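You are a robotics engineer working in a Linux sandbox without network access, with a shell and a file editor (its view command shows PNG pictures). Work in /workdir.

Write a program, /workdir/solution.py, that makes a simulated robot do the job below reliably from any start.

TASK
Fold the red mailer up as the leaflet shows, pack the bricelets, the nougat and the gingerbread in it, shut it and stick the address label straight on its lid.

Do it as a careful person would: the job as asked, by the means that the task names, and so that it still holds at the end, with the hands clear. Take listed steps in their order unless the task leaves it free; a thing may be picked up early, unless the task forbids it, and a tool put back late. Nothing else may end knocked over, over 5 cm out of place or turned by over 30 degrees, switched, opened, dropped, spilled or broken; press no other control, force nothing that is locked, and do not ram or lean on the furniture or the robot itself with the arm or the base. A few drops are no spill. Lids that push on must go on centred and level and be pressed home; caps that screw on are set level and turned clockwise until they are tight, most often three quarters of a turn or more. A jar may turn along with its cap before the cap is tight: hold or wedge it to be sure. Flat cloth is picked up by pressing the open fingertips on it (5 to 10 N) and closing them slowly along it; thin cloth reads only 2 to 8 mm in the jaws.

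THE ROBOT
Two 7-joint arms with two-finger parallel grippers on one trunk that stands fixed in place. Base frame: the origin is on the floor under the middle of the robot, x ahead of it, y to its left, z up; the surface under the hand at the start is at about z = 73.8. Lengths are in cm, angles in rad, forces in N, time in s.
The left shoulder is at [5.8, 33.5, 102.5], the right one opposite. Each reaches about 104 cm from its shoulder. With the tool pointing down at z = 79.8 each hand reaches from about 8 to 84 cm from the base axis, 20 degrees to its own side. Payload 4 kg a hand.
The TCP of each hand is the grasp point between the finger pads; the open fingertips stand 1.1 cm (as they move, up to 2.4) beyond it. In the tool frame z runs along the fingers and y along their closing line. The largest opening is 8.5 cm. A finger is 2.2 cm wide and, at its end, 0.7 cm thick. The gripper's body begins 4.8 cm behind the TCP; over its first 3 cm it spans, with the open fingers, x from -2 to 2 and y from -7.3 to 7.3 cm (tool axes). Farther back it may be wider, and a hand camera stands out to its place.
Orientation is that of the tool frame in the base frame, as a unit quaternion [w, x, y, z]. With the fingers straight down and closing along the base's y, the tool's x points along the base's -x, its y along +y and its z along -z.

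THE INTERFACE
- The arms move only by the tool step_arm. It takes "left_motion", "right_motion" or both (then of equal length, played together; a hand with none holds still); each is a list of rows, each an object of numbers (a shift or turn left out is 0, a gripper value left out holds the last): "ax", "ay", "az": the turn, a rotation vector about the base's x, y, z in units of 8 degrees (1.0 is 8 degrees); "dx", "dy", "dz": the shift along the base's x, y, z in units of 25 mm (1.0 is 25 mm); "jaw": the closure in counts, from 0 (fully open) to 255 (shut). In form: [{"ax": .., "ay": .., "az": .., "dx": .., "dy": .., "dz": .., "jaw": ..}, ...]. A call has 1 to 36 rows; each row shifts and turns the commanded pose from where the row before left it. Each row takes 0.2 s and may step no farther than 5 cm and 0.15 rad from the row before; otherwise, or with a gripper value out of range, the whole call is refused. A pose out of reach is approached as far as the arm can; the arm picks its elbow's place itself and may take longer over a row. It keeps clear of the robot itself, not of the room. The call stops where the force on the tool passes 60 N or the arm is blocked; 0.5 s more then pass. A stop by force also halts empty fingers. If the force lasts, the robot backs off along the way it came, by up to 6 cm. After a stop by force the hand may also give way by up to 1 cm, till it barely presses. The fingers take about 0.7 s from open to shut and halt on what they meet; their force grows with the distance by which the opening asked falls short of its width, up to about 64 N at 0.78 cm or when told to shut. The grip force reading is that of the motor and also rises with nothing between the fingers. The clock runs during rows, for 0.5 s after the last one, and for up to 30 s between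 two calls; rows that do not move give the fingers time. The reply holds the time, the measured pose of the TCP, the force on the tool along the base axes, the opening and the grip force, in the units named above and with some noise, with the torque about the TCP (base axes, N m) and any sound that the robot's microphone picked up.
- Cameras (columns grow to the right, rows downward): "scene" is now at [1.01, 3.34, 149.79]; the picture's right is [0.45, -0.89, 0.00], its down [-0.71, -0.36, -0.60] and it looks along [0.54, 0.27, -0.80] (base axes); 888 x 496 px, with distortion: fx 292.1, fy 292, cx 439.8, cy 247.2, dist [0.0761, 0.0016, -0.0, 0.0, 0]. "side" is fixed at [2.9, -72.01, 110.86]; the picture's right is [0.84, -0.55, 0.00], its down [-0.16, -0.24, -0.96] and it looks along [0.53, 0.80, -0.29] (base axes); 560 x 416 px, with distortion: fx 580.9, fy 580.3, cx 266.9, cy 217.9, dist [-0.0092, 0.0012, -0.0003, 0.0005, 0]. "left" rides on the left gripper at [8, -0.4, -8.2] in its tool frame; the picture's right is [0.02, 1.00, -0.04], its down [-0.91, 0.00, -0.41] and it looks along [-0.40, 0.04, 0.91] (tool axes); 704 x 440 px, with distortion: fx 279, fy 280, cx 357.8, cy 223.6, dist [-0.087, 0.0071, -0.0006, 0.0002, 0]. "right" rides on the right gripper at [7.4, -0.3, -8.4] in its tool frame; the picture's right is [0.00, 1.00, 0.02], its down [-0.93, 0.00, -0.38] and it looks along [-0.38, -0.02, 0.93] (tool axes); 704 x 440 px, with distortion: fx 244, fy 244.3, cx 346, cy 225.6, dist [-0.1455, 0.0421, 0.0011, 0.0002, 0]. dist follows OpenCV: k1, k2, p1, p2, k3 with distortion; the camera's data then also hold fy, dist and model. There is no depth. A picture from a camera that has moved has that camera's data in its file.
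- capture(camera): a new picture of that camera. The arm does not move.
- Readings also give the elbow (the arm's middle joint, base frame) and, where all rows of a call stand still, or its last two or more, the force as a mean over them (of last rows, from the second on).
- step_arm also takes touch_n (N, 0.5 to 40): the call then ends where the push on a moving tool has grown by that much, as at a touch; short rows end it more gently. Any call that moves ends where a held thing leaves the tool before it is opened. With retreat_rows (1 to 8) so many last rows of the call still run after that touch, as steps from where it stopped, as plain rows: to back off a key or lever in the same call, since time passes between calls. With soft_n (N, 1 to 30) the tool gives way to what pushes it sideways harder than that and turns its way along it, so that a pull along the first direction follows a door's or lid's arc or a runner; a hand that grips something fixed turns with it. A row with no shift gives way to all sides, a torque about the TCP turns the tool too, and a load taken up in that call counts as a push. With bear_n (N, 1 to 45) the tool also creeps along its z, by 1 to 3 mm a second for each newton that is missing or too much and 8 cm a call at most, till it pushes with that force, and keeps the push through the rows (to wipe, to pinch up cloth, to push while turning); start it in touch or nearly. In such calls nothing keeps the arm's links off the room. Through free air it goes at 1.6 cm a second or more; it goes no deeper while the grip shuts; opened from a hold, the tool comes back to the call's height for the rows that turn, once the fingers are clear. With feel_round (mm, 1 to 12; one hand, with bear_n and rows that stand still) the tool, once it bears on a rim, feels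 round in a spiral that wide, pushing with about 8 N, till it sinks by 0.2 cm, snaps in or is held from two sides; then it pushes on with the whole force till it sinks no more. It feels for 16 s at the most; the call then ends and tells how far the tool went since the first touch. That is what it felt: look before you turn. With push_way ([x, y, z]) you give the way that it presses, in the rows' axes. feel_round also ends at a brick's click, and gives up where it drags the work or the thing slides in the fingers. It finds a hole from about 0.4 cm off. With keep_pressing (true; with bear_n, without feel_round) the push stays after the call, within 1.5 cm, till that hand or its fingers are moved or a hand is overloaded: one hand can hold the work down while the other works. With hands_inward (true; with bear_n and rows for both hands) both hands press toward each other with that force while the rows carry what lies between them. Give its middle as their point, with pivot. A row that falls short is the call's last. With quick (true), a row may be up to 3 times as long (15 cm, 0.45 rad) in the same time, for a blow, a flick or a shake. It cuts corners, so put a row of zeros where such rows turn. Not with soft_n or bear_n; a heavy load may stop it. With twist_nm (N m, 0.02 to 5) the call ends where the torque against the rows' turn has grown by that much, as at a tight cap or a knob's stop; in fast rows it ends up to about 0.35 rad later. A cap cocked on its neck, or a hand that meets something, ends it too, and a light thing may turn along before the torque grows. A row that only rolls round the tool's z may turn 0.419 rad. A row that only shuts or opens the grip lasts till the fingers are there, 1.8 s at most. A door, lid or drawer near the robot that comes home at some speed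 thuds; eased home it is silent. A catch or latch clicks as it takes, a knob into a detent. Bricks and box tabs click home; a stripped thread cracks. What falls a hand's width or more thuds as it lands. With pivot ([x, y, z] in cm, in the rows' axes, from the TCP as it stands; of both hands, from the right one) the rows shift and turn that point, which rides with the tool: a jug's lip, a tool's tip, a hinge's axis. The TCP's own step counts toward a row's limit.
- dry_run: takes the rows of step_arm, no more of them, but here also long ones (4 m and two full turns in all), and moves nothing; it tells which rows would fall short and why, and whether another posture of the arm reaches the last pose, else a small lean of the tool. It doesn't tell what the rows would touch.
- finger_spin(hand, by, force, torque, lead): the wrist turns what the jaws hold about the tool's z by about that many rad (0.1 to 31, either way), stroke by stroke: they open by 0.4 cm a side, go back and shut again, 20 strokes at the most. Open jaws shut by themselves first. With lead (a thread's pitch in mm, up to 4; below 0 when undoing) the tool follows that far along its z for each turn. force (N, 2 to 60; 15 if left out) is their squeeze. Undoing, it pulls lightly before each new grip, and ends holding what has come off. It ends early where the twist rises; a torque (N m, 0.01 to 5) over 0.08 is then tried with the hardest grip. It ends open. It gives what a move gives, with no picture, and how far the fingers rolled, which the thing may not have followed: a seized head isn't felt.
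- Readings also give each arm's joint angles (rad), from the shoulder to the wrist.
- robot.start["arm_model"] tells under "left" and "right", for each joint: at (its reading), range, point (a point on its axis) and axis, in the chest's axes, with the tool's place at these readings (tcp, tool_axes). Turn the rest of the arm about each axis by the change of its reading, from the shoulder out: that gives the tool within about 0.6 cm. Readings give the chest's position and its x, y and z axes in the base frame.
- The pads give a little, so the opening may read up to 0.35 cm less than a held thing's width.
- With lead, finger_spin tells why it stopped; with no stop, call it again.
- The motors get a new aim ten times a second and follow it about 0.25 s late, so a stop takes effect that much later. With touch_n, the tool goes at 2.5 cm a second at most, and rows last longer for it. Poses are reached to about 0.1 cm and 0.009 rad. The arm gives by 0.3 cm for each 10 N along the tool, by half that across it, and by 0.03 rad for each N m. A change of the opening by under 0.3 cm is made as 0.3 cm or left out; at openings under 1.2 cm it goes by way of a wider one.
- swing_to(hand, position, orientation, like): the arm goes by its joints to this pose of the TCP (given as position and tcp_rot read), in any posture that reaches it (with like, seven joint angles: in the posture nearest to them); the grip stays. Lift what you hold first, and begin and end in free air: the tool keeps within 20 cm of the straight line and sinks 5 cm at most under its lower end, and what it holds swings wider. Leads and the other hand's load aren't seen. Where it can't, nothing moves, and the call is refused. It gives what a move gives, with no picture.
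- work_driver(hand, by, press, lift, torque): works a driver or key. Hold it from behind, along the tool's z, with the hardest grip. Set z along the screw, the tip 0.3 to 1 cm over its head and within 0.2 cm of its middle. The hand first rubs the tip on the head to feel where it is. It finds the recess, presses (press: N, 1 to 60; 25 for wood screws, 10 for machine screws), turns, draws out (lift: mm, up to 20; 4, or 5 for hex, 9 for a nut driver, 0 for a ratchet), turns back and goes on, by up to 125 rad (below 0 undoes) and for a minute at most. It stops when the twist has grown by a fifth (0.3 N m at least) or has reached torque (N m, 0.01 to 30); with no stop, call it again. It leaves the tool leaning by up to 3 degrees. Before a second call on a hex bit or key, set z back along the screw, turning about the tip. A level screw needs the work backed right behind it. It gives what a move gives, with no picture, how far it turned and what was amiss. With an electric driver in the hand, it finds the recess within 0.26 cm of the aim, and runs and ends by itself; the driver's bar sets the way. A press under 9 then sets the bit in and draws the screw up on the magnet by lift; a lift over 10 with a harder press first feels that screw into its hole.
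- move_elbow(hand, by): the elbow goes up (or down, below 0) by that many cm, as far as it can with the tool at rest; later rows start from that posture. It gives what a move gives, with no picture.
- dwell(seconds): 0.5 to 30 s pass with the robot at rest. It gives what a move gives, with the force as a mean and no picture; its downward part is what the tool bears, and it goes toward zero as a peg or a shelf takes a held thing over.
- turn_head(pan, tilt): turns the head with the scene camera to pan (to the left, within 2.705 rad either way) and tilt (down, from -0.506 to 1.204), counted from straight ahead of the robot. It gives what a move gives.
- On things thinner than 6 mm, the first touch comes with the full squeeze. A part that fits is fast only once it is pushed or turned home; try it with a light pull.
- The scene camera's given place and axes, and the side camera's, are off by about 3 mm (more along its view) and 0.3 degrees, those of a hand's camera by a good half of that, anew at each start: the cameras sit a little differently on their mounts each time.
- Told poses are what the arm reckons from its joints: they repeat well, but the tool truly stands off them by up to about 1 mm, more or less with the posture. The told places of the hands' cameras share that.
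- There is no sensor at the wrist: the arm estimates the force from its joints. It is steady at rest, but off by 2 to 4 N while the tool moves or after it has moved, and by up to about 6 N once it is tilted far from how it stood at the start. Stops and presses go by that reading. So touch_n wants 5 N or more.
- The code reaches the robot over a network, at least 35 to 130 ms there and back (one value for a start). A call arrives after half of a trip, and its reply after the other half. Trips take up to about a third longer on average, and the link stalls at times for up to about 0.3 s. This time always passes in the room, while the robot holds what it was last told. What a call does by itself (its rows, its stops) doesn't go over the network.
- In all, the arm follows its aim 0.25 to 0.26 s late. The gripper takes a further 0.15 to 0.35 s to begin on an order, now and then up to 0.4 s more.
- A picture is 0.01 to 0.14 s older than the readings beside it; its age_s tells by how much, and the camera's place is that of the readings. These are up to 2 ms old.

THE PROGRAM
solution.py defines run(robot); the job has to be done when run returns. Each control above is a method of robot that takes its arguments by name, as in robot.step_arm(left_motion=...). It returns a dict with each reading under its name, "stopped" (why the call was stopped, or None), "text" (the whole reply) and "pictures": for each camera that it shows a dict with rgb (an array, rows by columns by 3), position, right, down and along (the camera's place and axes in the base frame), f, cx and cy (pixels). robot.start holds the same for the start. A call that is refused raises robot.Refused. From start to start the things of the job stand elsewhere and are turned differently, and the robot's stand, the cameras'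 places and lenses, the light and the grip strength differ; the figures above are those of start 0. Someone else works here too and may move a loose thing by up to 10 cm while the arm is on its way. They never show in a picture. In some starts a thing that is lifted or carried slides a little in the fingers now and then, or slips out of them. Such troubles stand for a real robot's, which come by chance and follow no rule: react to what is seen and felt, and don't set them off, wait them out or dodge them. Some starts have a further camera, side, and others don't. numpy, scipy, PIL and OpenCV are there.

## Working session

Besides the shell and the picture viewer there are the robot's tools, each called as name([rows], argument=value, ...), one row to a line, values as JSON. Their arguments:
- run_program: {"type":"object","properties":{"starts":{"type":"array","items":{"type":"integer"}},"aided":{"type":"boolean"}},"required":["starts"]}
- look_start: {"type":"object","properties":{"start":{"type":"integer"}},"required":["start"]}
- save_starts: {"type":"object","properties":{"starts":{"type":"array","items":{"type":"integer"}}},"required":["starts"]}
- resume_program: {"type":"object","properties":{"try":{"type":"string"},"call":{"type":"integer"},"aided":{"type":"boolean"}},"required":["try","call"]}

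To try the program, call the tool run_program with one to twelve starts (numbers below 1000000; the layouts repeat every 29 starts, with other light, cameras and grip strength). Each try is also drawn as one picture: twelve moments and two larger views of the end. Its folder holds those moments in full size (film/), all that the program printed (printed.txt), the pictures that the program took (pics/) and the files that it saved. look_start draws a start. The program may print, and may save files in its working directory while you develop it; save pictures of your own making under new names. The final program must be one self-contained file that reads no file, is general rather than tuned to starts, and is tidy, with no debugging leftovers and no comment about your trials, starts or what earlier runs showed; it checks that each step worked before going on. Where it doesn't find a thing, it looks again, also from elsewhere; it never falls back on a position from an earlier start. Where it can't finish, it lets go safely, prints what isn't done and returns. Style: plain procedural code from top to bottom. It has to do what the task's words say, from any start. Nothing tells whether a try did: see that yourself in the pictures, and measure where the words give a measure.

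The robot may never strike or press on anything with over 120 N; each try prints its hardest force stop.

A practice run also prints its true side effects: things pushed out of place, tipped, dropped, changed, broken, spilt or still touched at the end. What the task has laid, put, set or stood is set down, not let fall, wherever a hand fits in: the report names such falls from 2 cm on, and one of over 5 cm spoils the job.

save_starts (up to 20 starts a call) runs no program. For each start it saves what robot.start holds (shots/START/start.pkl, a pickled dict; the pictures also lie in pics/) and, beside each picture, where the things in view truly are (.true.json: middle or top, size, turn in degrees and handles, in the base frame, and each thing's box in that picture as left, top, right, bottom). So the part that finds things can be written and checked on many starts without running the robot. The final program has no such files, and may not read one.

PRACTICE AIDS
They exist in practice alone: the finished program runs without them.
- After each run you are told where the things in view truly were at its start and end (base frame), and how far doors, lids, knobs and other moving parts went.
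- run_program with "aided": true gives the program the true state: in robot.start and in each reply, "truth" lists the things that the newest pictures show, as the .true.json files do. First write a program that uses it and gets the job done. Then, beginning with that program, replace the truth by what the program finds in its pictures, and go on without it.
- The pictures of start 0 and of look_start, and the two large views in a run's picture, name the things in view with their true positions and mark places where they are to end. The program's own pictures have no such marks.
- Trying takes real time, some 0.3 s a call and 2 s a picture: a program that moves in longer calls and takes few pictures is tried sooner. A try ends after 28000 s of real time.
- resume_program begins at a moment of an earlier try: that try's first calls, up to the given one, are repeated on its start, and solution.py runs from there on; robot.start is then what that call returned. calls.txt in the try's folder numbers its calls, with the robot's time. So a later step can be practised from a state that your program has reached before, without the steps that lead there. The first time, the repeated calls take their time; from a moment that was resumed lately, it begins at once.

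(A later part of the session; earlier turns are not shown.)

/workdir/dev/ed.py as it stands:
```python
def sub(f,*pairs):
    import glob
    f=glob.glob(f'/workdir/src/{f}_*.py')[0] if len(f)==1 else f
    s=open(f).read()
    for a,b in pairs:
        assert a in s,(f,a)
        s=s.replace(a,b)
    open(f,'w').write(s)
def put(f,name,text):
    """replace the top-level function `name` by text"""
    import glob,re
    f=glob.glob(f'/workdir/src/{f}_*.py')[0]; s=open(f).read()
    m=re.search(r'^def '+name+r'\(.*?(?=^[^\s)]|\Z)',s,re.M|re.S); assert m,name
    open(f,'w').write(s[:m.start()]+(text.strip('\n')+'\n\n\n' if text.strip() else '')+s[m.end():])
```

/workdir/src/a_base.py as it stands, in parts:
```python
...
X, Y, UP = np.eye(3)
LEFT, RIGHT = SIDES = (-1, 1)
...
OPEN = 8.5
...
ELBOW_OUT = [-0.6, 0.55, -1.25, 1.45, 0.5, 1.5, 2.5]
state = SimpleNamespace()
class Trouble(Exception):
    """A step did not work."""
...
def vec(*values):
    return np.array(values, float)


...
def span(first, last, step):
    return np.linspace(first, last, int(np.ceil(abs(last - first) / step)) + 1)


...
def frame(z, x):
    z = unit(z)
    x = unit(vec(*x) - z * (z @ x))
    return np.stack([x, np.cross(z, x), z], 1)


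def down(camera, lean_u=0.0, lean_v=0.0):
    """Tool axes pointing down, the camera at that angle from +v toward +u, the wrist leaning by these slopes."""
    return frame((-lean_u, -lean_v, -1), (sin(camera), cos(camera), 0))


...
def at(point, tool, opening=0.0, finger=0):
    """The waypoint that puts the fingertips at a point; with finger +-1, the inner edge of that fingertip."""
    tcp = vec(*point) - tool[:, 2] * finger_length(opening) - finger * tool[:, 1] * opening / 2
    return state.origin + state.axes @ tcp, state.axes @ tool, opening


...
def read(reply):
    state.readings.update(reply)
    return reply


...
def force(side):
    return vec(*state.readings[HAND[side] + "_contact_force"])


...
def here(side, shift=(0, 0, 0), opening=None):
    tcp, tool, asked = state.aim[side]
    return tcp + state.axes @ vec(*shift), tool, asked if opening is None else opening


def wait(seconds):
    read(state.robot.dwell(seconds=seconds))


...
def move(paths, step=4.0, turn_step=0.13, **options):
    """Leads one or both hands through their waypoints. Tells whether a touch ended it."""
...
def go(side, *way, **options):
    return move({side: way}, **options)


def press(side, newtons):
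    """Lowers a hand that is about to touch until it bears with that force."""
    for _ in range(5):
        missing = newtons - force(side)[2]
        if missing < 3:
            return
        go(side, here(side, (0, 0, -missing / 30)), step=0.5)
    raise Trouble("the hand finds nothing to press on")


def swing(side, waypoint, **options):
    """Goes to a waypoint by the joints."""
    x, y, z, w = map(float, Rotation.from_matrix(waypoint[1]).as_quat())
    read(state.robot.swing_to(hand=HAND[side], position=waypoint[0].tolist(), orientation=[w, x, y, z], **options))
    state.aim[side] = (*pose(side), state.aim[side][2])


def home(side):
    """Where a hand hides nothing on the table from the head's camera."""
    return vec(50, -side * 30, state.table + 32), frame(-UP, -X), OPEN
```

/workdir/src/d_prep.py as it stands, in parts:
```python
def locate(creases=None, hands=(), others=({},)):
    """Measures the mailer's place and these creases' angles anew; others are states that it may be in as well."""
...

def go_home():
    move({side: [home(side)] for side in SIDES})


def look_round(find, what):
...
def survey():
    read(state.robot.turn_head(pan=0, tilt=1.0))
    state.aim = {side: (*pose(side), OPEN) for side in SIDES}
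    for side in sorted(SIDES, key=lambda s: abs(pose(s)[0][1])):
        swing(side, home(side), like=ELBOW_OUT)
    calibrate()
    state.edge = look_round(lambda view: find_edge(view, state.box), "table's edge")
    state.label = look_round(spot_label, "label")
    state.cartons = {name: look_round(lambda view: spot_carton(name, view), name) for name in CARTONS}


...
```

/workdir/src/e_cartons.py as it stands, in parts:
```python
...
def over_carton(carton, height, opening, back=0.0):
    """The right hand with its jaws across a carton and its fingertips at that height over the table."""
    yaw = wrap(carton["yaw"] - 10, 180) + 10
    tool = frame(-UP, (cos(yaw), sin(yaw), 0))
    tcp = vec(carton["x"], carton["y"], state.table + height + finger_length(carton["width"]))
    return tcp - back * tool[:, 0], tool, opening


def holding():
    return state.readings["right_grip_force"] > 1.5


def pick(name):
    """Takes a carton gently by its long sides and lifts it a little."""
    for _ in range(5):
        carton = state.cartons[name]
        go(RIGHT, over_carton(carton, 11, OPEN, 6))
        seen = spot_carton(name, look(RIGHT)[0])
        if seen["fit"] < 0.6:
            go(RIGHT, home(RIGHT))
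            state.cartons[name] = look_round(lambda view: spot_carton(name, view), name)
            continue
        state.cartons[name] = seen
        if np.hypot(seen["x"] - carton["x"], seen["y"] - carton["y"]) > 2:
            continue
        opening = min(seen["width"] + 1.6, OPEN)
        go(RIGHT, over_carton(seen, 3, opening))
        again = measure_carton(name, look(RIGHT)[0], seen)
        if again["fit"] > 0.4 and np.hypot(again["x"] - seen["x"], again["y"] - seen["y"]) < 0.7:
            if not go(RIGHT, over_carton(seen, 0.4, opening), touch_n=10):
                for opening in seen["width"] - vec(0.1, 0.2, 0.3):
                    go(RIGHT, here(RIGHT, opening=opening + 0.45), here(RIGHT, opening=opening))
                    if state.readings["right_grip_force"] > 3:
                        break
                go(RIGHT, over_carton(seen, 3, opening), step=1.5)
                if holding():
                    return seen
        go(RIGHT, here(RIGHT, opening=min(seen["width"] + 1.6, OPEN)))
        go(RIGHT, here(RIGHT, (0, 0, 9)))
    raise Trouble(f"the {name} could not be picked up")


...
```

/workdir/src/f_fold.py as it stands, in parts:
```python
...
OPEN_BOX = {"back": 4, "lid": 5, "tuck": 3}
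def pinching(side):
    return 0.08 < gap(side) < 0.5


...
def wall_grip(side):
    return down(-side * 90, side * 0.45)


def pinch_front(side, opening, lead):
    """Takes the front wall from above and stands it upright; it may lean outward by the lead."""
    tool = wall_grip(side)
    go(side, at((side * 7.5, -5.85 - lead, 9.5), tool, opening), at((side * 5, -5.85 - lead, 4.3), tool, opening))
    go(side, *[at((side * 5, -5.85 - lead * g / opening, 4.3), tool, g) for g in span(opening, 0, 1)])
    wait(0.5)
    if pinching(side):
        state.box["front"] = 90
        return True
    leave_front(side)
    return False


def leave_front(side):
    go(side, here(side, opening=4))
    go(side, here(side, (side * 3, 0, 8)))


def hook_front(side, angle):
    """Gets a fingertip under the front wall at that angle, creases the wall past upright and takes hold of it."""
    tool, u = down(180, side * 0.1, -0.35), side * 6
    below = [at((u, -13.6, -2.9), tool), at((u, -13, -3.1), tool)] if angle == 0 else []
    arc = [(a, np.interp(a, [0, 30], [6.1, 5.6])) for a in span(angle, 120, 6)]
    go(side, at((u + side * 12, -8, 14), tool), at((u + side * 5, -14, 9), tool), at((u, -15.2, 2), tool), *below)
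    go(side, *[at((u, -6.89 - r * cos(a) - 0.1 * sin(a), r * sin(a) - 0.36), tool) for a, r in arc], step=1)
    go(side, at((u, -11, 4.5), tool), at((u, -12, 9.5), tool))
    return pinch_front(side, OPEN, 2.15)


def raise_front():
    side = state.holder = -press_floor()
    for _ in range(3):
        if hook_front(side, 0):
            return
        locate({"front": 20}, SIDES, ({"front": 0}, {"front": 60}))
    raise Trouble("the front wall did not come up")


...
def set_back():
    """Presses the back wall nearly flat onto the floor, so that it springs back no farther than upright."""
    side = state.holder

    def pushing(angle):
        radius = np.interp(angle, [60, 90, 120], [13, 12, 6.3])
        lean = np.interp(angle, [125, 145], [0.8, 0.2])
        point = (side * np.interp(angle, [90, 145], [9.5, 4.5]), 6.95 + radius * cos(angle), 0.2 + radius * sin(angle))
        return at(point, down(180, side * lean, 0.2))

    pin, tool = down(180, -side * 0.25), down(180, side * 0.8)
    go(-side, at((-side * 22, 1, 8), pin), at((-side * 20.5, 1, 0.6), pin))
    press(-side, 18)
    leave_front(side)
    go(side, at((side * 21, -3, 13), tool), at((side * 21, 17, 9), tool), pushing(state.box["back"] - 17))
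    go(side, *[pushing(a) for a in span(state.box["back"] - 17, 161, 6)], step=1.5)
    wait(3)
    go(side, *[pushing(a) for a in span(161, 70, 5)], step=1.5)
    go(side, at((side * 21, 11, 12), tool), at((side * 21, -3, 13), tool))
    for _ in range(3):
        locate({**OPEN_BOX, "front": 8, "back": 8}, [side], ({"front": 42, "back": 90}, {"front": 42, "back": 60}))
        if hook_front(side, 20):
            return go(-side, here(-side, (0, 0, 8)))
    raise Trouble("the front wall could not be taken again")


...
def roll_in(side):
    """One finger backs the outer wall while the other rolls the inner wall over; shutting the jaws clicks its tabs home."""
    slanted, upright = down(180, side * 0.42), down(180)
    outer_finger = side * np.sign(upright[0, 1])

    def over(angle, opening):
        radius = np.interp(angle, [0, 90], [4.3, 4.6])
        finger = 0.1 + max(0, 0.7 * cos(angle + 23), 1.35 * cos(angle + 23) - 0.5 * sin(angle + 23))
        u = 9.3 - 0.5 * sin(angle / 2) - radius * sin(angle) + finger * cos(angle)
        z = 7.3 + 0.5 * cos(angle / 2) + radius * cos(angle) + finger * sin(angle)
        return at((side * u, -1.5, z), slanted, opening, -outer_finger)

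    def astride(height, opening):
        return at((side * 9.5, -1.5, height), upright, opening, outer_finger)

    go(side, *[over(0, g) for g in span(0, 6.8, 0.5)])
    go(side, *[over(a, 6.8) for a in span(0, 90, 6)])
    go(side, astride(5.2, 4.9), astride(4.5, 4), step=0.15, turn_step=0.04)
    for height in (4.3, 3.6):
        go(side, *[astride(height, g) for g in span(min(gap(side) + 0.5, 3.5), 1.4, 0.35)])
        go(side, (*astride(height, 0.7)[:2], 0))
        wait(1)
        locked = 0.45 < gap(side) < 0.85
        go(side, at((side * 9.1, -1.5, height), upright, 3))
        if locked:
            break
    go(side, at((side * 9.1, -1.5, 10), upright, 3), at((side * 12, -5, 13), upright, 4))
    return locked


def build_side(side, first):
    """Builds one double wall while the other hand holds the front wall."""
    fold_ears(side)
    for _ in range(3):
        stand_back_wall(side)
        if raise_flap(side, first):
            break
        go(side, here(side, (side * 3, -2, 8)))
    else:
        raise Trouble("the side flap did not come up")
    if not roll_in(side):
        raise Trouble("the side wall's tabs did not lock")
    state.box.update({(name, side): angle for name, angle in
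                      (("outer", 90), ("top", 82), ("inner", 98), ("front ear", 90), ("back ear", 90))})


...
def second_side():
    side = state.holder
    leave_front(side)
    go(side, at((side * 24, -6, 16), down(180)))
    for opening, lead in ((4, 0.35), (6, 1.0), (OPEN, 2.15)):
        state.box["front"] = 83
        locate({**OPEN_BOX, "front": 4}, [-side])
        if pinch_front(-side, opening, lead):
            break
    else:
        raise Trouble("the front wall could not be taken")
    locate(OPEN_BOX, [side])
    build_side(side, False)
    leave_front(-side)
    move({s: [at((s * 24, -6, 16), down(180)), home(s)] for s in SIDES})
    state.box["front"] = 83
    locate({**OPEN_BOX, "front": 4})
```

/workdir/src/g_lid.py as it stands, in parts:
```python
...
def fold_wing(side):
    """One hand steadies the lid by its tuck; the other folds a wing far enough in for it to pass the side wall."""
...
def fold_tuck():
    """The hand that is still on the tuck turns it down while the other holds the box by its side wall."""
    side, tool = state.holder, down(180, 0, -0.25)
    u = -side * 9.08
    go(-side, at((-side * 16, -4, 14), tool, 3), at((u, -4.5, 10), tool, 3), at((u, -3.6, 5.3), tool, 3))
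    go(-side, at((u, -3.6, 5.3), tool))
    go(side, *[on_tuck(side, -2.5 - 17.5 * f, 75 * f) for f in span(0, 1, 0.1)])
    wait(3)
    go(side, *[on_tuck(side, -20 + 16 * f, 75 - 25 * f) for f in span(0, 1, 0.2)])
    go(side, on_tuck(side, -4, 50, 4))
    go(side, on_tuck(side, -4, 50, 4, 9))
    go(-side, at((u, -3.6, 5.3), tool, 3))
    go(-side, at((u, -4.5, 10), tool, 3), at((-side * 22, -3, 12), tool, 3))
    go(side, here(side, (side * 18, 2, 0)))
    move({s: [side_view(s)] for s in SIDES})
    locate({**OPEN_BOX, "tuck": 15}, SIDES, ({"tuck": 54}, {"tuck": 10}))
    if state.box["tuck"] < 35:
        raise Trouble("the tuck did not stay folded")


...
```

```bash
cd /workdir && W=190 dev/lg 041 10 2 | sed -n '1,200p' | grep -v "^#.*wait" | awk 'NR>38' | head -75
```

```text
#62 press:208 L(-5.9 29.1 0.7) g0.00/67.9 F(-2 -5 19) | (0.4 -0.0 0.1) 0 t2 bw=-2 fw=92
#63 crease_back:942 R(5.2 17.9 10.6) g0.20/71.6 F(-1 1 10) | (0.4 11.1 3.8) 0 t150 bw=144 fw=-35 lid=6 row=-4
#64 crease_back:943 R(5.0 5.7 16.1) g0.20/71.2 F(-1 0 4) | (0.3 5.8 6.0) -1 t88 bw=88 fw=2
#65 crease_back:944 L(-30.0 16.1 22.0) g0.00/62.0 F(0 0 -1) | (0.3 5.8 5.9) 0 t89 bw=89 fw=2
#66 crease_back:945 R(5.0 -5.9 4.2) g0.20/71.0 F(-1 -1 2) | (0.3 -0.1 0.1) 0 t2 bw=52 fw=92
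=box x=44.12 y=-0.06 yaw=-87.1 back=52.0 lid=6.6 tuck=0.9 fit=0.84 | (0.2 0.4 0.1) 0 t2 bw=52 fw=92
#68 crease_back:951 R(5.0 -5.7 4.4) g0.20/71.1 F(-1 -1 5) | (0.3 -0.0 0.1) 0 bw=56 fw=90
=box x=53.72 y=0.46 yaw=-90.4 back=53.1 lid=3.6 tuck=0.4 fit=0.96 | (0.2 0.5 0.1) 0 bw=56 fw=90
STEP 4 set_back () call 69 t 132.6  
#70 set_back:967 L(-20.5 1.0 0.5) g0.00/62.1 F(1 0 2) | (0.2 0.5 0.1) 0 bw=56 fw=90
#71 press:208 L(-20.5 1.1 0.2) g0.00/61.8 F(1 0 4) | (0.2 0.5 0.1) 0 bw=56 fw=90
#72 press:208 L(-20.4 1.1 0.2) g0.00/62.5 F(0 -1 11) | (0.2 0.5 0.1) 0 bw=56 fw=90
#73 press:208 L(-20.5 1.1 0.2) g0.00/62.0 F(-1 -3 16) | (0.2 0.5 0.1) 0 bw=56 fw=90
#74 leave_front:901 R(5.0 -5.3 4.5) g4.02/0.0 F(1 -1 1) | (0.3 0.7 0.1) 0 bw=56 fw=72
#75 leave_front:902 R(8.0 -5.4 12.3) g4.02/0.1 F(-2 0 0) | (0.3 0.8 0.1) 0 fw=42
#76 set_back:970 R(9.6 17.5 7.7) g0.00/62.5 F(2 1 1) | (0.3 0.8 0.1) 0 bw=56
#77 set_back:971 R(4.9 1.7 3.8) g0.00/67.3 F(7 5 24) | (0.1 0.8 0.1) 0 bw=148 fw=42 lbe=-5 lid=2 rbe=-5
#78 set_back:972 L(-20.5 1.2 0.2) g0.00/62.1 F(-3 0 15) R(4.8 1.4 3.3) g0.00/67.6 F(8 1 18) | (0.1 0.8 0.1) 0 bw=152 fw=42 lbe=-21 lid=2 rbe=-21
#79 set_back:973 R(9.5 11.2 12.0) g0.00/62.1 F(1 -1 0) | (0.1 0.8 0.1) 0 lbe=-8 rbe=-8
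#80 set_back:974 R(21.0 -3.0 13.0) g0.00/62.2 F(0 1 0) | (0.1 0.8 0.1) 0 lbe=-8
=box x=54.55 y=0.49 yaw=-90.0 back=89.6 lid=-2.9 tuck=1.0 front=42.9 fit=0.88 | (0.1 -0.1 0.1) 0 lbe=-8
#83 hook_front:910 R(5.9 -15.2 1.9) g0.00/62.5 F(1 -1 2) | (0.1 -0.1 0.1) 0 fw=42 lbe=-8
#84 hook_front:911 R(6.0 -4.1 4.5) g0.00/62.2 F(0 -2 0) | (0.2 1.7 0.1) 5 bw=86 fw=97 lbe=-8
#85 hook_front:912 R(6.0 -12.0 9.5) g0.00/61.8 F(0 -1 -1) | (0.2 1.7 0.1) 5 fw=44 lbe=-8
#86 pinch_front:890 R(5.0 -7.9 4.2) g8.46/0.1 F(-1 0 0) | (0.2 1.7 0.1) 5 fw=44 lbe=-8
#87 pinch_front:891 R(4.6 -5.4 5.1) g0.27/17.5 F(-3 0 13) | (0.4 0.4 0.1) 1 bw=83 fw=88 lbe=-8 rbe=-8
#88 pinch_front:892 L(-20.2 0.5 0.2) g0.00/61.8 F(2 1 14) R(4.6 -5.4 5.1) g0.23/17.4 F(-2 0 13) | (0.4 0.4 0.1) 1 bw=83 fw=88 lbe=-8 rbe=-8
#89 set_back:978 L(-20.4 0.4 7.4) g0.00/61.9 F(0 1 -1) | (0.6 0.4 0.1) 1 bw=83 fw=88 lbe=-8
STEP 5 first_side () call 89 t 180.5  
#90 fold_ears:996 L(-13.5 9.7 2.3) g0.00/61.7 F(1 2 1) | (0.6 0.4 0.1) 1 bw=83 fw=88 lbe=-8 rbe=-8
#91 fold_ears:997 L(-5.6 3.4 2.0) g0.00/62.1 F(-1 0 0) | (0.7 0.4 0.1) 0 bw=75 fw=88 lbe=140
#92 fold_ears:999 L(-5.7 3.4 2.0) g0.00/61.9 F(0 0 -1) R(4.7 -5.4 5.1) g0.20/17.3 F(0 -1 14) | (0.7 0.4 0.1) 0 bw=74 fw=88 lbe=139
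#93 fold_ears:1001 L(-13.0 -0.0 3.0) g0.00/62.1 F(1 1 0) | (0.7 0.4 0.1) 0 bw=74 fw=89 lbe=78
#94 fold_ears:1004 L(-12.8 -7.9 3.0) g0.00/62.4 F(0 0 1) | (0.7 0.4 0.1) 0 bw=74 fw=88 lbe=78
#95 fold_ears:1005 L(-6.5 -2.4 3.0) g0.00/61.8 F(-1 2 0) | (0.7 0.4 0.1) 0 bw=74 fw=89 lbe=78 lfe=143
#96 fold_ears:1006 L(-6.5 -2.4 3.0) g0.00/61.9 F(-1 2 0) R(4.7 -5.4 5.1) g0.20/17.9 F(0 -1 14) | (0.7 0.4 0.1) 0 bw=74 fw=88 lbe=78 lfe=143
#97 fold_ears:1007 L(-14.0 -2.9 10.0) g0.00/62.1 F(0 1 -1) | (0.7 0.4 0.1) 0 bw=74 fw=89 lbe=78 lfe=80
#98 stand_back_wall:1015 L(-24.1 2.0 13.1) g0.00/62.0 F(0 1 0) | (0.7 0.4 0.1) 0 bw=74 fw=89 lfe=80 rbe=-8
=box x=54.91 y=-0.05 yaw=-90.2 back=73.9 lid=1.2 tuck=-0.2 fit=0.80 | (0.2 0.1 0.1) 0 bw=74 fw=89 lfe=80 rbe=-8
#101 stand_back_wall:1020 L(-9.5 15.6 11.9) g0.00/62.1 F(0 1 0) | (0.2 0.1 0.1) 0 bw=74 fw=89 lbe=78 rbe=-8
#102 stand_back_wall:1021 L(-9.5 6.4 12.0) g0.00/62.1 F(0 2 0) | (0.2 0.1 0.1) 0 bw=92 fw=89 lbe=78 llw=2 lid=3 rbe=-8
#103 stand_back_wall:1022 L(-9.5 10.0 12.0) g0.00/61.5 F(0 1 0) | (0.2 0.1 0.1) 0 bw=88 fw=89 lbe=78 rbe=-8
#104 stand_back_wall:1023 L(-24.5 1.6 13.0) g0.00/62.4 F(1 2 0) | (0.2 0.1 0.1) 0 bw=88 fw=89 lfe=80 rbe=-8
=box x=54.99 y=-0.07 yaw=-89.9 back=88.3 lid=2.7 tuck=-2.9 fit=0.83 | (0.1 0.0 0.1) 0 bw=88 fw=89 lfe=80 rbe=-8
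#107 raise_flap:1041 L(-24.8 -1.6 12.5) g0.00/61.8 F(1 1 0) R(5.5 -6.3 6.5) g0.20/16.8 F(1 1 2) | (0.9 -0.6 2.0) 0 t8 bw=87 fw=90 rbe=-8 row=2 rwt=4
#108 raise_flap:1042 L(-24.9 -1.5 4.4) g0.00/62.4 F(-1 1 0) | (0.9 -0.6 2.0) 0 t7 bw=87 fw=90 rbe=-8 row=2
#109 raise_flap:1043 L(-23.4 -1.5 4.6) g0.00/61.9 F(0 1 0) | (0.9 -0.6 2.0) 0 t7 bw=87 fw=90 rbe=-8 row=2 rwt=4
#110 raise_flap:1045 L(-21.0 -1.6 6.0) g0.00/61.7 F(-1 2 0) R(4.2 -7.5 4.7) g0.23/17.5 F(4 -3 13) | (0.4 0.3 0.1) -1 bw=86 fw=68 lbe=78 lfe=80
#111 raise_flap:1047 L(-10.1 -1.4 11.7) g0.00/62.0 F(0 1 -1) | (0.4 0.3 0.1) -1 bw=86 fw=68 lbe=78 lfe=80
#112 raise_flap:1048 R(4.3 -5.9 5.1) g0.20/17.6 F(2 -1 17) | (0.3 0.1 0.1) -1 bw=86 fw=88 lbe=78 lfe=80 rbe=-8
!lowfit x=55.36 y=-0.34 z=74.39 yaw=-90.6 front=90.0 back=88.3 lid=2.7 tuck=-2.9 front ear-1=82.0 back ear-1=85.0 outer-1=-1.2 fit=0.58
=box x=55.12 y=-0.38 yaw=-90.8 outer-1=-0.7 fit=0.65 | (0.0 -0.0 0.1) 0 bw=86 fw=88 lbe=78 lfe=80 rbe=-8
#118 build_side:1090 L(-13.4 -3.7 19.6) g0.00/62.1 F(0 2 -1) | (0.0 -0.0 0.1) 1 bw=86 fw=88 lfe=80 rbe=-8
#119 stand_back_wall:1015 L(-24.0 2.1 13.0) g0.00/62.1 F(-1 1 0) | (0.0 -0.0 0.1) 1 bw=86 fw=88 lfe=80 rbe=-8
=box x=55.02 y=-0.24 yaw=-90.7 back=86.0 lid=1.1 tuck=-0.6 fit=0.74 | (0.2 0.1 0.1) 1 bw=86 fw=88 lfe=80 rbe=-8
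#122 stand_back_wall:1020 L(-9.6 15.5 12.0) g0.00/62.4 F(0 2 0) | (0.2 0.1 0.1) 1 bw=86 fw=88 lfe=80 rbe=-8
#123 stand_back_wall:1021 L(-9.4 6.4 12.0) g0.00/61.7 F(0 3 1) | (0.2 0.1 0.1) 1 bw=92 fw=88 lbe=78 llw=2 lid=3 rbe=-8
#124 stand_back_wall:1022 L(-9.5 10.0 12.0) g0.00/62.0 F(0 2 0) | (0.2 0.1 0.1) 1 bw=88 fw=88 lbe=78 rbe=-8
#125 stand_back_wall:1023 L(-23.8 2.2 13.0) g0.00/62.3 F(0 1 -1) | (0.2 0.1 0.1) 1 bw=88 fw=88 lfe=80 rbe=-8
=box x=55.00 y=-0.26 yaw=-90.6 back=88.2 lid=2.6 tuck=-2.8 fit=0.75 | (0.1 0.1 0.1) 1 bw=88 fw=88 lfe=80 rbe=-8
#128 raise_flap:1041 L(-24.8 -1.5 12.5) g0.00/62.3 F(0 0 0) R(5.4 -6.3 6.5) g0.20/17.3 F(2 0 2) | (0.7 -0.6 2.1) 1 t8 bw=87 fw=90 rbe=-8 row=2 rwt=4
#129 raise_flap:1042 L(-24.8 -1.4 4.5) g0.00/61.9 F(-1 2 0) | (0.7 -0.6 2.1) 1 t8 bw=87 fw=90 rbe=-8 row=2
#130 raise_flap:1043 L(-23.4 -1.5 4.5) g0.00/61.7 F(0 1 0) | (0.7 -0.6 2.1) 1 t8 bw=87 fw=90 rbe=-8 row=2 rwt=4
#131 raise_flap:1045 L(-21.0 -1.5 6.1) g0.00/62.3 F(0 1 0) R(4.2 -7.4 4.6) g0.23/17.5 F(3 -1 12) | (0.2 0.3 0.1) 0 bw=86 fw=68 lbe=78 lfe=80
#132 raise_flap:1047 L(-10.1 -1.5 11.6) g0.00/62.2 F(0 1 -1) | (0.2 0.3 0.1) 0 bw=86 fw=68 lbe=78 lfe=80
#133 raise_flap:1048 R(4.2 -5.9 5.1) g0.23/17.6 F(2 1 14) | (0.2 0.1 0.1) 0 bw=86 fw=88 lbe=78 lfe=80 rbe=-8
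!lowfit x=55.34 y=-0.41 z=74.39 yaw=-90.9 front=90.0 back=88.2 lid=2.6 tuck=-2.8 front ear-1=82.0 back ear-1=85.0 outer-1=-1.2 fit=0.60
=box x=55.15 y=-0.46 yaw=-90.9 outer-1=-0.8 fit=0.70 | (0.0 -0.1 0.1) 0 bw=86 fw=88 lbe=78 lfe=80 rbe=-8
#139 build_side:1090 L(-13.3 -3.7 19.6) g0.00/62.5 F(1 1 0) | (0.0 -0.1 0.1) 0 bw=86 fw=88 lfe=80 rbe=-8
#140 stand_back_wall:1015 L(-23.9 2.0 13.0) g0.00/62.5 F(1 2 0) | (0.0 -0.1 0.1) 1 bw=86 fw=88 lfe=80 rbe=-8
=box x=55.01 y=-0.31 yaw=-90.7 back=87.2 lid=-0.7 tuck=1.6 fit=0.75 | (0.2 0.1 0.1) 1 bw=86 fw=88 lfe=80 rbe=-8
#143 raise_flap:1041 L(-24.9 -1.5 12.5) g0.00/62.3 F(0 0 -1) R(5.5 -6.3 6.5) g0.20/17.0 F(0 -1 2) | (0.8 -0.6 2.2) 1 t8 bw=85 fw=90 rbe=-8 row=2 rwt=4
#144 raise_flap:1042 L(-24.9 -1.5 4.4) g0.00/61.8 F(0 1 1) | (0.8 -0.6 2.2) 1 t8 bw=85 fw=90 rbe=-8 row=2 rwt=4
#145 raise_flap:1043 L(-23.5 -1.4 4.5) g0.00/62.4 F(-3 2 0) | (1.0 -0.6 2.1) 1 t8 bw=85 fw=90 rbe=-8 row=2 rwt=4
#146 raise_flap:1045 L(-20.9 -1.5 6.0) g0.00/61.6 F(0 1 0) R(4.2 -7.5 4.6) g0.23/17.6 F(3 -3 13) | (0.2 0.2 0.1) 0 bw=84 fw=68 lbe=78 lfe=80
```

resume_program(try="041_start0", call=25, aided=true)

```text
start 0: the program ran to its end; ended at 432 s after 247 calls; force stops 0; side effects: gp wafers broken; gp nougat broken; picture: runs/042_start0/film.png
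truly, at the start (base frame, cm): red mailer middle [41.3, 10.6, 73.9], turned -86.0 degrees; bricelets middle [34.7, -22.1, 74.6], turned -73.0 degrees; red mailer inside top [41.7, 10.7, 74.0], turned -86.0 degrees; nougat middle [46.8, -25.9, 74.6], turned 56.0 degrees; gingerbread middle [57.8, -21.2, 74.6], turned 56.0 degrees; address label middle [48.0, 40.5, 81.3], turned -64.0 degrees; red mailer left back ear middle [49.8, 22.9, 73.9], turned to 0.0 degrees (shut 90.0, open 0.0); red mailer left outer wall middle [40.4, 23.6, 73.9], turned to -0.0 degrees (shut 90.0, open 0.0); red mailer left wall top middle [40.2, 27.4, 73.9], turned to 0.0 degrees (shut 90.0, open 0.0); red mailer left lid wing middle [59.4, 23.1, 73.9], turned to 0.0 degrees (shut 90.0, open 0.0); red mailer left inner wall middle [40.0, 31.1, 73.9], turned to 0.0 degrees (shut 90.0, open 0.0); label feeder middle [51.4, 42.2, 77.5], turned -64.0 degrees; red mailer back wall middle [50.7, 11.2, 73.9], turned to -0.0 degrees (shut 90.0, open 0.0); red mailer right inner wall middle [42.6, -9.9, 73.9], turned to 0.0 degrees (shut 90.0, open 0.0); red mailer lid middle [60.0, 11.8, 73.9], turned to 0.0 degrees (shut 90.0, open 0.0); red mailer right wall top middle [42.4, -6.1, 73.9], turned to 0.0 degrees (shut 90.0, open 0.0)
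truly, at the end (base frame, cm): red mailer middle [41.3, 10.6, 73.9], turned -86.0 degrees; bricelets middle [34.7, -22.1, 74.6], turned -73.0 degrees; red mailer inside top [41.7, 10.7, 74.0], turned -86.0 degrees; nougat middle [46.8, -25.8, 74.6], turned 55.0 degrees; gingerbread middle [58.9, -15.0, 74.6], turned 55.0 degrees; address label middle [48.0, 40.5, 81.3], turned -64.0 degrees; red mailer right inner wall middle [42.6, -9.9, 73.9], turned to -0.0 degrees (shut 90.0, open 0.0); red mailer right wall top middle [42.4, -6.1, 73.9], turned to -0.0 degrees (shut 90.0, open 0.0); red mailer right outer wall middle [42.1, -2.3, 73.9], turned to -0.0 degrees (shut 90.0, open 0.0); red mailer right back ear middle [51.3, -0.5, 73.9], turned to 0.0 degrees (shut 90.0, open 0.0); red mailer right front ear middle [32.8, -1.6, 73.9], turned to 0.0 degrees (shut 90.0, open 0.0); label feeder middle [51.4, 42.2, 77.5], turned -64.0 degrees; red mailer right lid wing middle [60.8, 0.6, 73.9], turned to 0.0 degrees (shut 90.0, open 0.0); red mailer left back ear middle [49.8, 22.9, 73.9], turned to 0.0 degrees (shut 90.0, open 0.0); red mailer left inner wall middle [40.0, 31.1, 73.9], turned to -0.0 degrees (shut 90.0, open 0.0); red mailer left wall top middle [40.2, 27.4, 73.9], turned to -0.0 degrees (shut 90.0, open 0.0)
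truly, parts that move: red mailer left back ear turns from 90 (shut) to 0 (open) degrees: 0 at the start, 0 to 0 on the way, 0 at the end; red mailer left outer wall turns from 90 (shut) to 0 (open) degrees: -0 at the start, -0 to -0 on the way, 0 at the end; red mailer left wall top turns from 90 (shut) to 0 (open) degrees: 0 at the start, 0 to 0 on the way, -0 at the end; red mailer left lid wing turns from 90 (shut) to 0 (open) degrees: 0 at the start, 0 to 0 on the way, 0 at the end; red mailer left inner wall turns from 90 (shut) to 0 (open) degrees: 0 at the start, 0 to 0 on the way, -0 at the end; red mailer back wall turns from 90 (shut) to 0 (open) degrees: -0 at the start, -0 to -0 on the way, -0 at the end; red mailer right inner wall turns from 90 (shut) to 0 (open) degrees: 0 at the start, 0 to 0 on the way, -0 at the end; red mailer lid turns from 90 (shut) to 0 (open) degrees: 0 at the start, 0 to 0 on the way, 0 at the end
The mailer is folded, packed, shut and labelled.
```

```bash
cd /workdir && grep EXP runs/042*/log.txt; W=150 dev/lg 041 2 2 | tail -22; W=150 dev/lg 041 11 2 | tail -16; grep -E "^(216|262|28[0-9]|29[0-9]) " runs/041_start0/joints.txt | awk '{print $1,$2,"R:",$10,$11,$12,$13,$14,$15,$16}' | sed -n '1,3p;14,30p'
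```

```text
EXP bricelets A 5.12 asked 5.02: 4.52/29.7CRACK 5.04/0.1 5.04/0.1 5.04/0.0 5.04/0.1 5.04/0.1 wait 5.04/0.0
EXP bricelets A 5.12 asked 4.95: 4.91/0.1 4.91/0.1 4.91/0.0 4.91/0.1 4.91/0.0 4.91/0.1 wait 4.91/0.1
EXP bricelets A 5.12 asked 4.88: 4.91/0.0 4.91/0.0 4.91/0.0 4.91/0.0 4.91/0.1 4.91/0.1 wait 4.91/0.0
EXP bricelets A 5.12 asked 4.81: 4.84/0.1 4.84/0.0 4.84/0.1 4.84/0.0 4.84/0.1 4.84/0.0 wait 4.84/0.0
EXP bricelets A 5.12 asked 4.74: 4.72/0.0 4.72/0.1 4.72/0.0 4.72/0.0 4.72/0.0 4.72/0.1 wait 4.72/0.1
EXP gingerbread B 5.22 asked 5.12: [5.44/0.1] 5.20/2.7 [5.47/0.1] 5.11/5.3 [5.44/0.0] 5.17/1.4 [5.44/0.0] 5.20/0.9 [5.47/0.0] 5.20/1.0 [5.47/0.1] 5.20/0.6 wait 5.20/0.8
EXP gingerbread B 5.22 asked 5.05: [5.40/0.0] 5.00/5.9 [5.36/0.0] 5.11/1.2 [5.40/0.1] 5.11/0.9 [5.40/0.1] 5.11/0.1 [5.40/0.1] 5.11/0.8 [5.44/0.1] 5.08/2.2 wait 5.08/1.6
EXP gingerbread B 5.22 asked 4.98: [5.36/0.0] 5.04/3.6 [5.33/0.1] 4.91/6.7 [5.27/0.0] 5.00/1.5 [5.33/0.1] 5.04/0.5 [5.33/0.0] 5.04/1.2 [5.33/0.1] 5.04/0.4 wait 5.04/0.8
EXP gingerbread B 5.22 asked 4.91: [5.24/0.0] 5.00/2.5 [5.27/0.0] 5.00/0.8 [5.27/0.0] 4.97/2.7 [5.24/0.1] 4.84/6.8 [5.33/0.2] 4.91/1.3 [5.24/0.0] 4.97/0.5 wait 4.97/1.7
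EXP gingerbread B 5.22 asked 4.84: [5.17/0.0] 4.91/2.9 [5.20/0.0] 4.91/1.4 [5.20/0.1] 4.88/3.7 [5.17/0.1] 4.91/2.0 [5.20/0.1] 4.91/1.0 [5.20/0.1] 4.88/3.1 wait 4.88/3.3
EXP nougat C 3.84 asked 3.74: 3.80/0.8 3.80/0.4 3.76/0.8 3.80/0.7 3.76/0.6 3.76/0.2 wait 3.76/0.7
EXP nougat C 3.84 asked 3.67: 3.73/1.6 3.73/1.1 3.76/1.0 3.73/2.4 3.11/24.3CRACK 3.73/0.0 wait 3.73/0.1
EXP nougat C 3.84 asked 3.60: 3.60/0.1 3.60/0.1 3.60/0.1 3.60/0.0 3.64/0.1 3.67/0.0 wait 3.67/0.0
EXP nougat C 3.84 asked 3.53: 3.53/0.0 3.53/0.0 3.53/0.0 3.53/0.1 3.56/0.0 3.53/0.0 wait 3.53/0.1
EXP nougat C 3.84 asked 3.46: 3.44/0.1 3.44/0.1 3.44/0.0 3.44/0.0 3.44/0.0 3.44/0.1 wait 3.44/0.0
=box x=45.15 y=-8.26 yaw=-84.7 fit=0.99 | (-0.1 -0.0 0.1) 0 
#67 press_floor:875 R(3.8 2.5 0.6) g8.51/0.0 F(0 0 2) | (-0.1 -0.0 0.1) 0 
=box x=45.15 y=-8.26 yaw=-84.7 fit=0.98 | (-0.1 -0.0 0.1) 0 
#69 press:208 R(3.8 2.5 0.2) g8.51/0.8 F(1 0 5) | (-0.1 -0.0 0.1) 0 
#70 press:208 R(3.8 2.5 0.2) g8.56/2.2 F(3 -3 13) | (-0.1 -0.0 0.1) 0 
#71 press:208 R(3.8 2.5 0.2) g8.56/2.7 F(3 -4 17) | (-0.1 -0.0 0.1) 0 
#72 hook_front:910 L(-5.9 -13.0 -3.2) g0.00/77.3 F(2 -2 -1) | (-0.1 -0.0 0.1) 0 
#73 hook_front:911 L(-5.9 -4.2 4.5) g0.00/77.5 F(2 -2 1) | (-0.1 -0.0 0.1) 0 fw=120
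#74 hook_front:912 L(-6.0 -11.9 9.4) g0.00/77.5 F(1 0 -1) | (-0.1 -0.0 0.1) 0 fw=58
#75 pinch_front:890 L(-5.0 -8.0 4.4) g8.51/0.1 F(1 0 1) | (-0.1 -0.0 0.1) 0 fw=58
#76 pinch_front:891 L(-5.0 -5.8 4.3) g0.19/83.9 F(0 1 3) | (-0.1 -0.0 0.1) 0 fw=90
#77 pinch_front:892 L(-5.0 -5.8 4.3) g0.19/91.3 F(0 1 3) R(3.8 2.5 0.2) g8.56/3.2 F(3 -3 17) | (-0.1 -0.0 0.1) 1 fw=90
STEP 3 crease_back () call 77 t 142.7  
#78 crease_back:934 R(3.8 2.5 2.5) g8.51/0.1 F(0 0 -1) | (-0.1 -0.1 0.1) 1 fw=90
#79 crease_back:938 L(-5.0 -5.9 4.4) g0.19/91.1 F(1 0 2) | (-0.1 -0.1 0.1) 0 fw=90
#80 crease_back:940 R(6.1 29.0 1.0) g0.00/78.0 F(-1 -1 1) | (-0.1 -0.1 0.1) 0 fw=90
#81 press:208 R(6.1 29.0 0.7) g0.00/77.5 F(0 -3 7) | (-0.1 -0.1 0.1) 0 fw=90
#82 press:208 R(6.1 29.0 0.7) g0.00/87.3 F(1 -6 14) | (-0.1 -0.1 0.1) 0 fw=90
#83 press:208 R(6.1 29.0 0.7) g0.00/87.5 F(2 -8 17) | (-0.1 -0.1 0.1) 0 fw=90
#84 press:208 R(6.1 29.0 0.7) g0.00/87.6 F(2 -8 19) | (-0.1 -0.1 0.1) 0 fw=90
#85 press:208 R(6.1 29.0 0.7) g0.00/88.3 F(3 -9 20) | (-0.1 -0.1 0.1) 0 fw=90
<run_path>.Trouble: the hand finds nothing to press on
#61 hook_front:910 L(-6.0 -13.0 -3.2) g0.00/40.2 F(1 0 0) | (-0.1 0.0 0.1) 0 
#62 hook_front:911 L(-5.9 -4.1 4.5) g0.00/40.3 F(0 0 0) | (-0.1 0.1 0.1) 0 fw=118
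#63 hook_front:912 L(-6.1 -12.0 9.5) g0.00/40.0 F(0 1 -1) | (-0.1 0.1 0.1) 0 fw=57
#64 pinch_front:890 L(-4.9 -8.0 4.2) g8.52/0.1 F(2 2 -1) | (-0.1 0.1 0.1) 0 fw=57
#65 pinch_front:891 L(-5.0 -5.6 4.4) g0.20/43.3 F(2 4 0) | (-0.1 0.0 0.1) 0 fw=89
#66 pinch_front:892 L(-5.0 -5.6 4.4) g0.20/43.9 F(2 4 -2) R(3.7 2.7 0.2) g8.60/3.4 F(1 -2 16) | (-0.1 0.0 0.1) 0 fw=90
STEP 3 crease_back () call 66 t 131.1  
#67 crease_back:934 R(3.9 2.5 2.3) g8.52/0.1 F(1 1 -1) | (-0.1 -0.3 0.1) 0 fw=90
#68 crease_back:938 L(-4.9 -5.9 4.4) g0.20/43.8 F(2 2 3) | (0.1 -0.4 0.1) 0 fw=90
#69 crease_back:940 R(5.9 29.2 1.1) g0.00/39.9 F(0 1 0) | (-0.0 -0.4 0.1) 0 fw=90
#70 press:208 R(5.9 29.2 0.7) g0.00/39.5 F(0 0 5) | (-0.0 -0.4 0.1) 0 fw=90
#71 press:208 R(5.9 29.2 0.7) g0.00/39.8 F(1 -3 14) | (-0.0 -0.4 0.1) 0 fw=90
#72 press:208 R(5.9 29.2 0.7) g0.00/40.0 F(2 -4 17) | (-0.0 -0.4 0.1) 0 fw=90
#73 press:208 R(5.9 29.2 0.7) g0.00/40.1 F(2 -5 19) | (-0.0 -0.4 0.1) 0 fw=90
#74 press:208 R(5.9 29.2 0.7) g0.00/39.9 F(2 -5 20) | (-0.0 -0.4 0.1) 0 fw=90
<run_path>.Trouble: the hand finds nothing to press on
262 pack R: -0.4 0.803 -1.089 1.735 0.874 1.058 0.595
280 fold_wing R: 0.003 1.007 -1.164 0.93 0.656 1.384 0.777
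281 fold_wing R: 0.003 1.007 -1.164 0.93 0.656 1.386 0.777
294 fold_tuck R: 0.012 0.445 -0.867 2.138 2.059 0.574 -0.78
295 fold_tuck R: 0.012 0.445 -0.867 2.138 2.061 0.574 -0.78
296 fold_tuck R: -0.813 0.461 -1.157 2.269 2.615 0.279 -0.911
297 fold_tuck R: 0.808 1.21 1.714 1.794 1.606 -1.861 -3.06
298 let_go R: 0.808 1.21 1.714 1.794 1.606 -1.861 -3.06
299 let_go R: 0.808 1.21 1.714 1.794 1.606 -1.861 -3.06
```

```bash
cd /workdir && rm src/x_exp.py
cat > /tmp/e.py <<'EOF'
exec(open('/workdir/dev/ed.py').read())
put('a','press','''
def press(side, newtons):
    """Lowers a hand that is about to touch until it bears with that force."""
    for _ in range(10):
        missing = newtons - force(side)[2]
        if missing < 3:
            return
        go(side, here(side, (0, 0, -missing / 30)), step=0.5)
    raise Trouble("the hand finds nothing to press on")
''')
sub('a',('''    return vec(50, -side * 30, state.table + 32), frame(-UP, -X), OPEN
''','''    return vec(50, -side * 30, state.table + 32), frame(-UP, -X), OPEN


def swing_home(side):
    """Takes an arm home in its usual posture."""
    swing(side, home(side), like=ELBOW_OUT)
'''))
sub('d',('swing(side, home(side), like=ELBOW_OUT)','swing_home(side)'))
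sub('e',('''    return state.readings["right_grip_force"] > 1.5
''','''    return state.readings["right_grip_force"] > 0.8


def squeeze(width):
    """Shuts the jaws just enough to hold a soft carton; only a short last step touches it gently."""
    for opening in width - 0.08 - 0.07 * np.arange(5):
        go(RIGHT, here(RIGHT, opening=opening + 0.34))
        go(RIGHT, here(RIGHT, opening=opening))
        if state.readings["right_grip_force"] > 2.3:
            break
    return opening
'''),('''                for opening in seen["width"] - vec(0.1, 0.2, 0.3):
                    go(RIGHT, here(RIGHT, opening=opening + 0.45), here(RIGHT, opening=opening))
                    if state.readings["right_grip_force"] > 3:
                        break
                go(RIGHT, over_carton(seen, 3, opening), step=1.5)
''','''                go(RIGHT, here(RIGHT, opening=seen["width"] + 0.6))
                go(RIGHT, over_carton(seen, 3, squeeze(seen["width"])), step=1.5)
'''))
put('f','pinch_front','''
def pinch_front(side, opening, lead):
    """Takes the front wall from above and stands it upright; it may lean outward by the lead."""
    tool = wall_grip(side)
    go(side, at((side * 7.5, -5.85 - lead, 9.5), tool, opening), at((side * 5, -5.85 - lead, 4.3), tool, opening))
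    for first in (opening, 2, 2):
        go(side, *[at((side * 5, -5.85 - lead * g / opening, 4.3), tool, g) for g in span(first, 0, 1)])
        wait(0.5)
        if pinching(side) and np.linalg.norm(force(side)) < 9:
            state.box["front"] = 90
            return True
    leave_front(side)
    return False
''')
sub('f',('span(angle, 120, 6)','span(angle, 128, 6)'),
('''    go(side, at((side * 21, 11, 12), tool), at((side * 21, -3, 13), tool))
    for _ in range(3):
        locate({**OPEN_BOX, "front": 8, "back": 8}, [side], ({"front": 42, "back": 90}, {"front": 42, "back": 60}))
''','''    go(side, at((side * 21, 11, 12), tool), at((side * 21, -3, 13), tool))
    go(-side, at((-side * 20.5, 1, 3), pin), *[at((-side * 18.5, 1.2, z), down(180), OPEN) for z in (3, 0.6)])
    press(-side, 22)
    for _ in range(3):
        locate({**OPEN_BOX, "front": 8, "back": 8}, [side], ({"front": 42, "back": 90}, {"front": 42, "back": 60}))
'''),
('''    if not roll_in(side):
        raise Trouble("the side wall's tabs did not lock")
    state.box.update({(name, side): angle for name, angle in
                      (("outer", 90), ("top", 82), ("inner", 98), ("front ear", 90), ("back ear", 90))})
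''','''    clamped = roll_in(side)
    locked, sprung = [{(name, side): angle for name, angle in zip(("outer", "top", "inner", "front ear", "back ear"), angles)}
                      for angles in ((90, 82, 98, 90, 90), (50, 30, 70, 90, 90))]
    locate({**OPEN_BOX, ("outer", side): 5}, [side], (locked, sprung))
    if not clamped or state.box["outer", side] < 75:
        raise Trouble("the side wall's tabs did not lock")
    state.box.update(locked)
'''),
('at((side * 12, -5, 13), upright, 4))','at((side * 12, -5, 13), upright, 4), at((side * 22, -5, 14), upright, 4))'),
('''    move({s: [at((s * 24, -6, 16), down(180)), home(s)] for s in SIDES})
''','''    move({s: [at((s * 24, -6, 16), down(180)), home(s)] for s in SIDES})
    for s in SIDES:
        swing_home(s)
'''))
sub('g',('''    go(side, here(side, (side * 18, 2, 0)))
''','''    go(side, at((side * 6, 2, 28), down(-side * 90, side * 0.35), 4), at((side * 26, 0, 28), down(-side * 120), 4))
    swing_home(side)
'''),('''    side = state.holder
    fold_wing(side)
''','''    side = state.holder
    go(RIGHT, home(RIGHT))
    swing_home(RIGHT)
    fold_wing(side)
'''))
sub('h',('''    go_home()
''','''    go_home()
    for side in SIDES:
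        swing_home(side)
'''))
EOF
python3 /tmp/e.py && dev/mk 99 && nproc
```

```text
2
```

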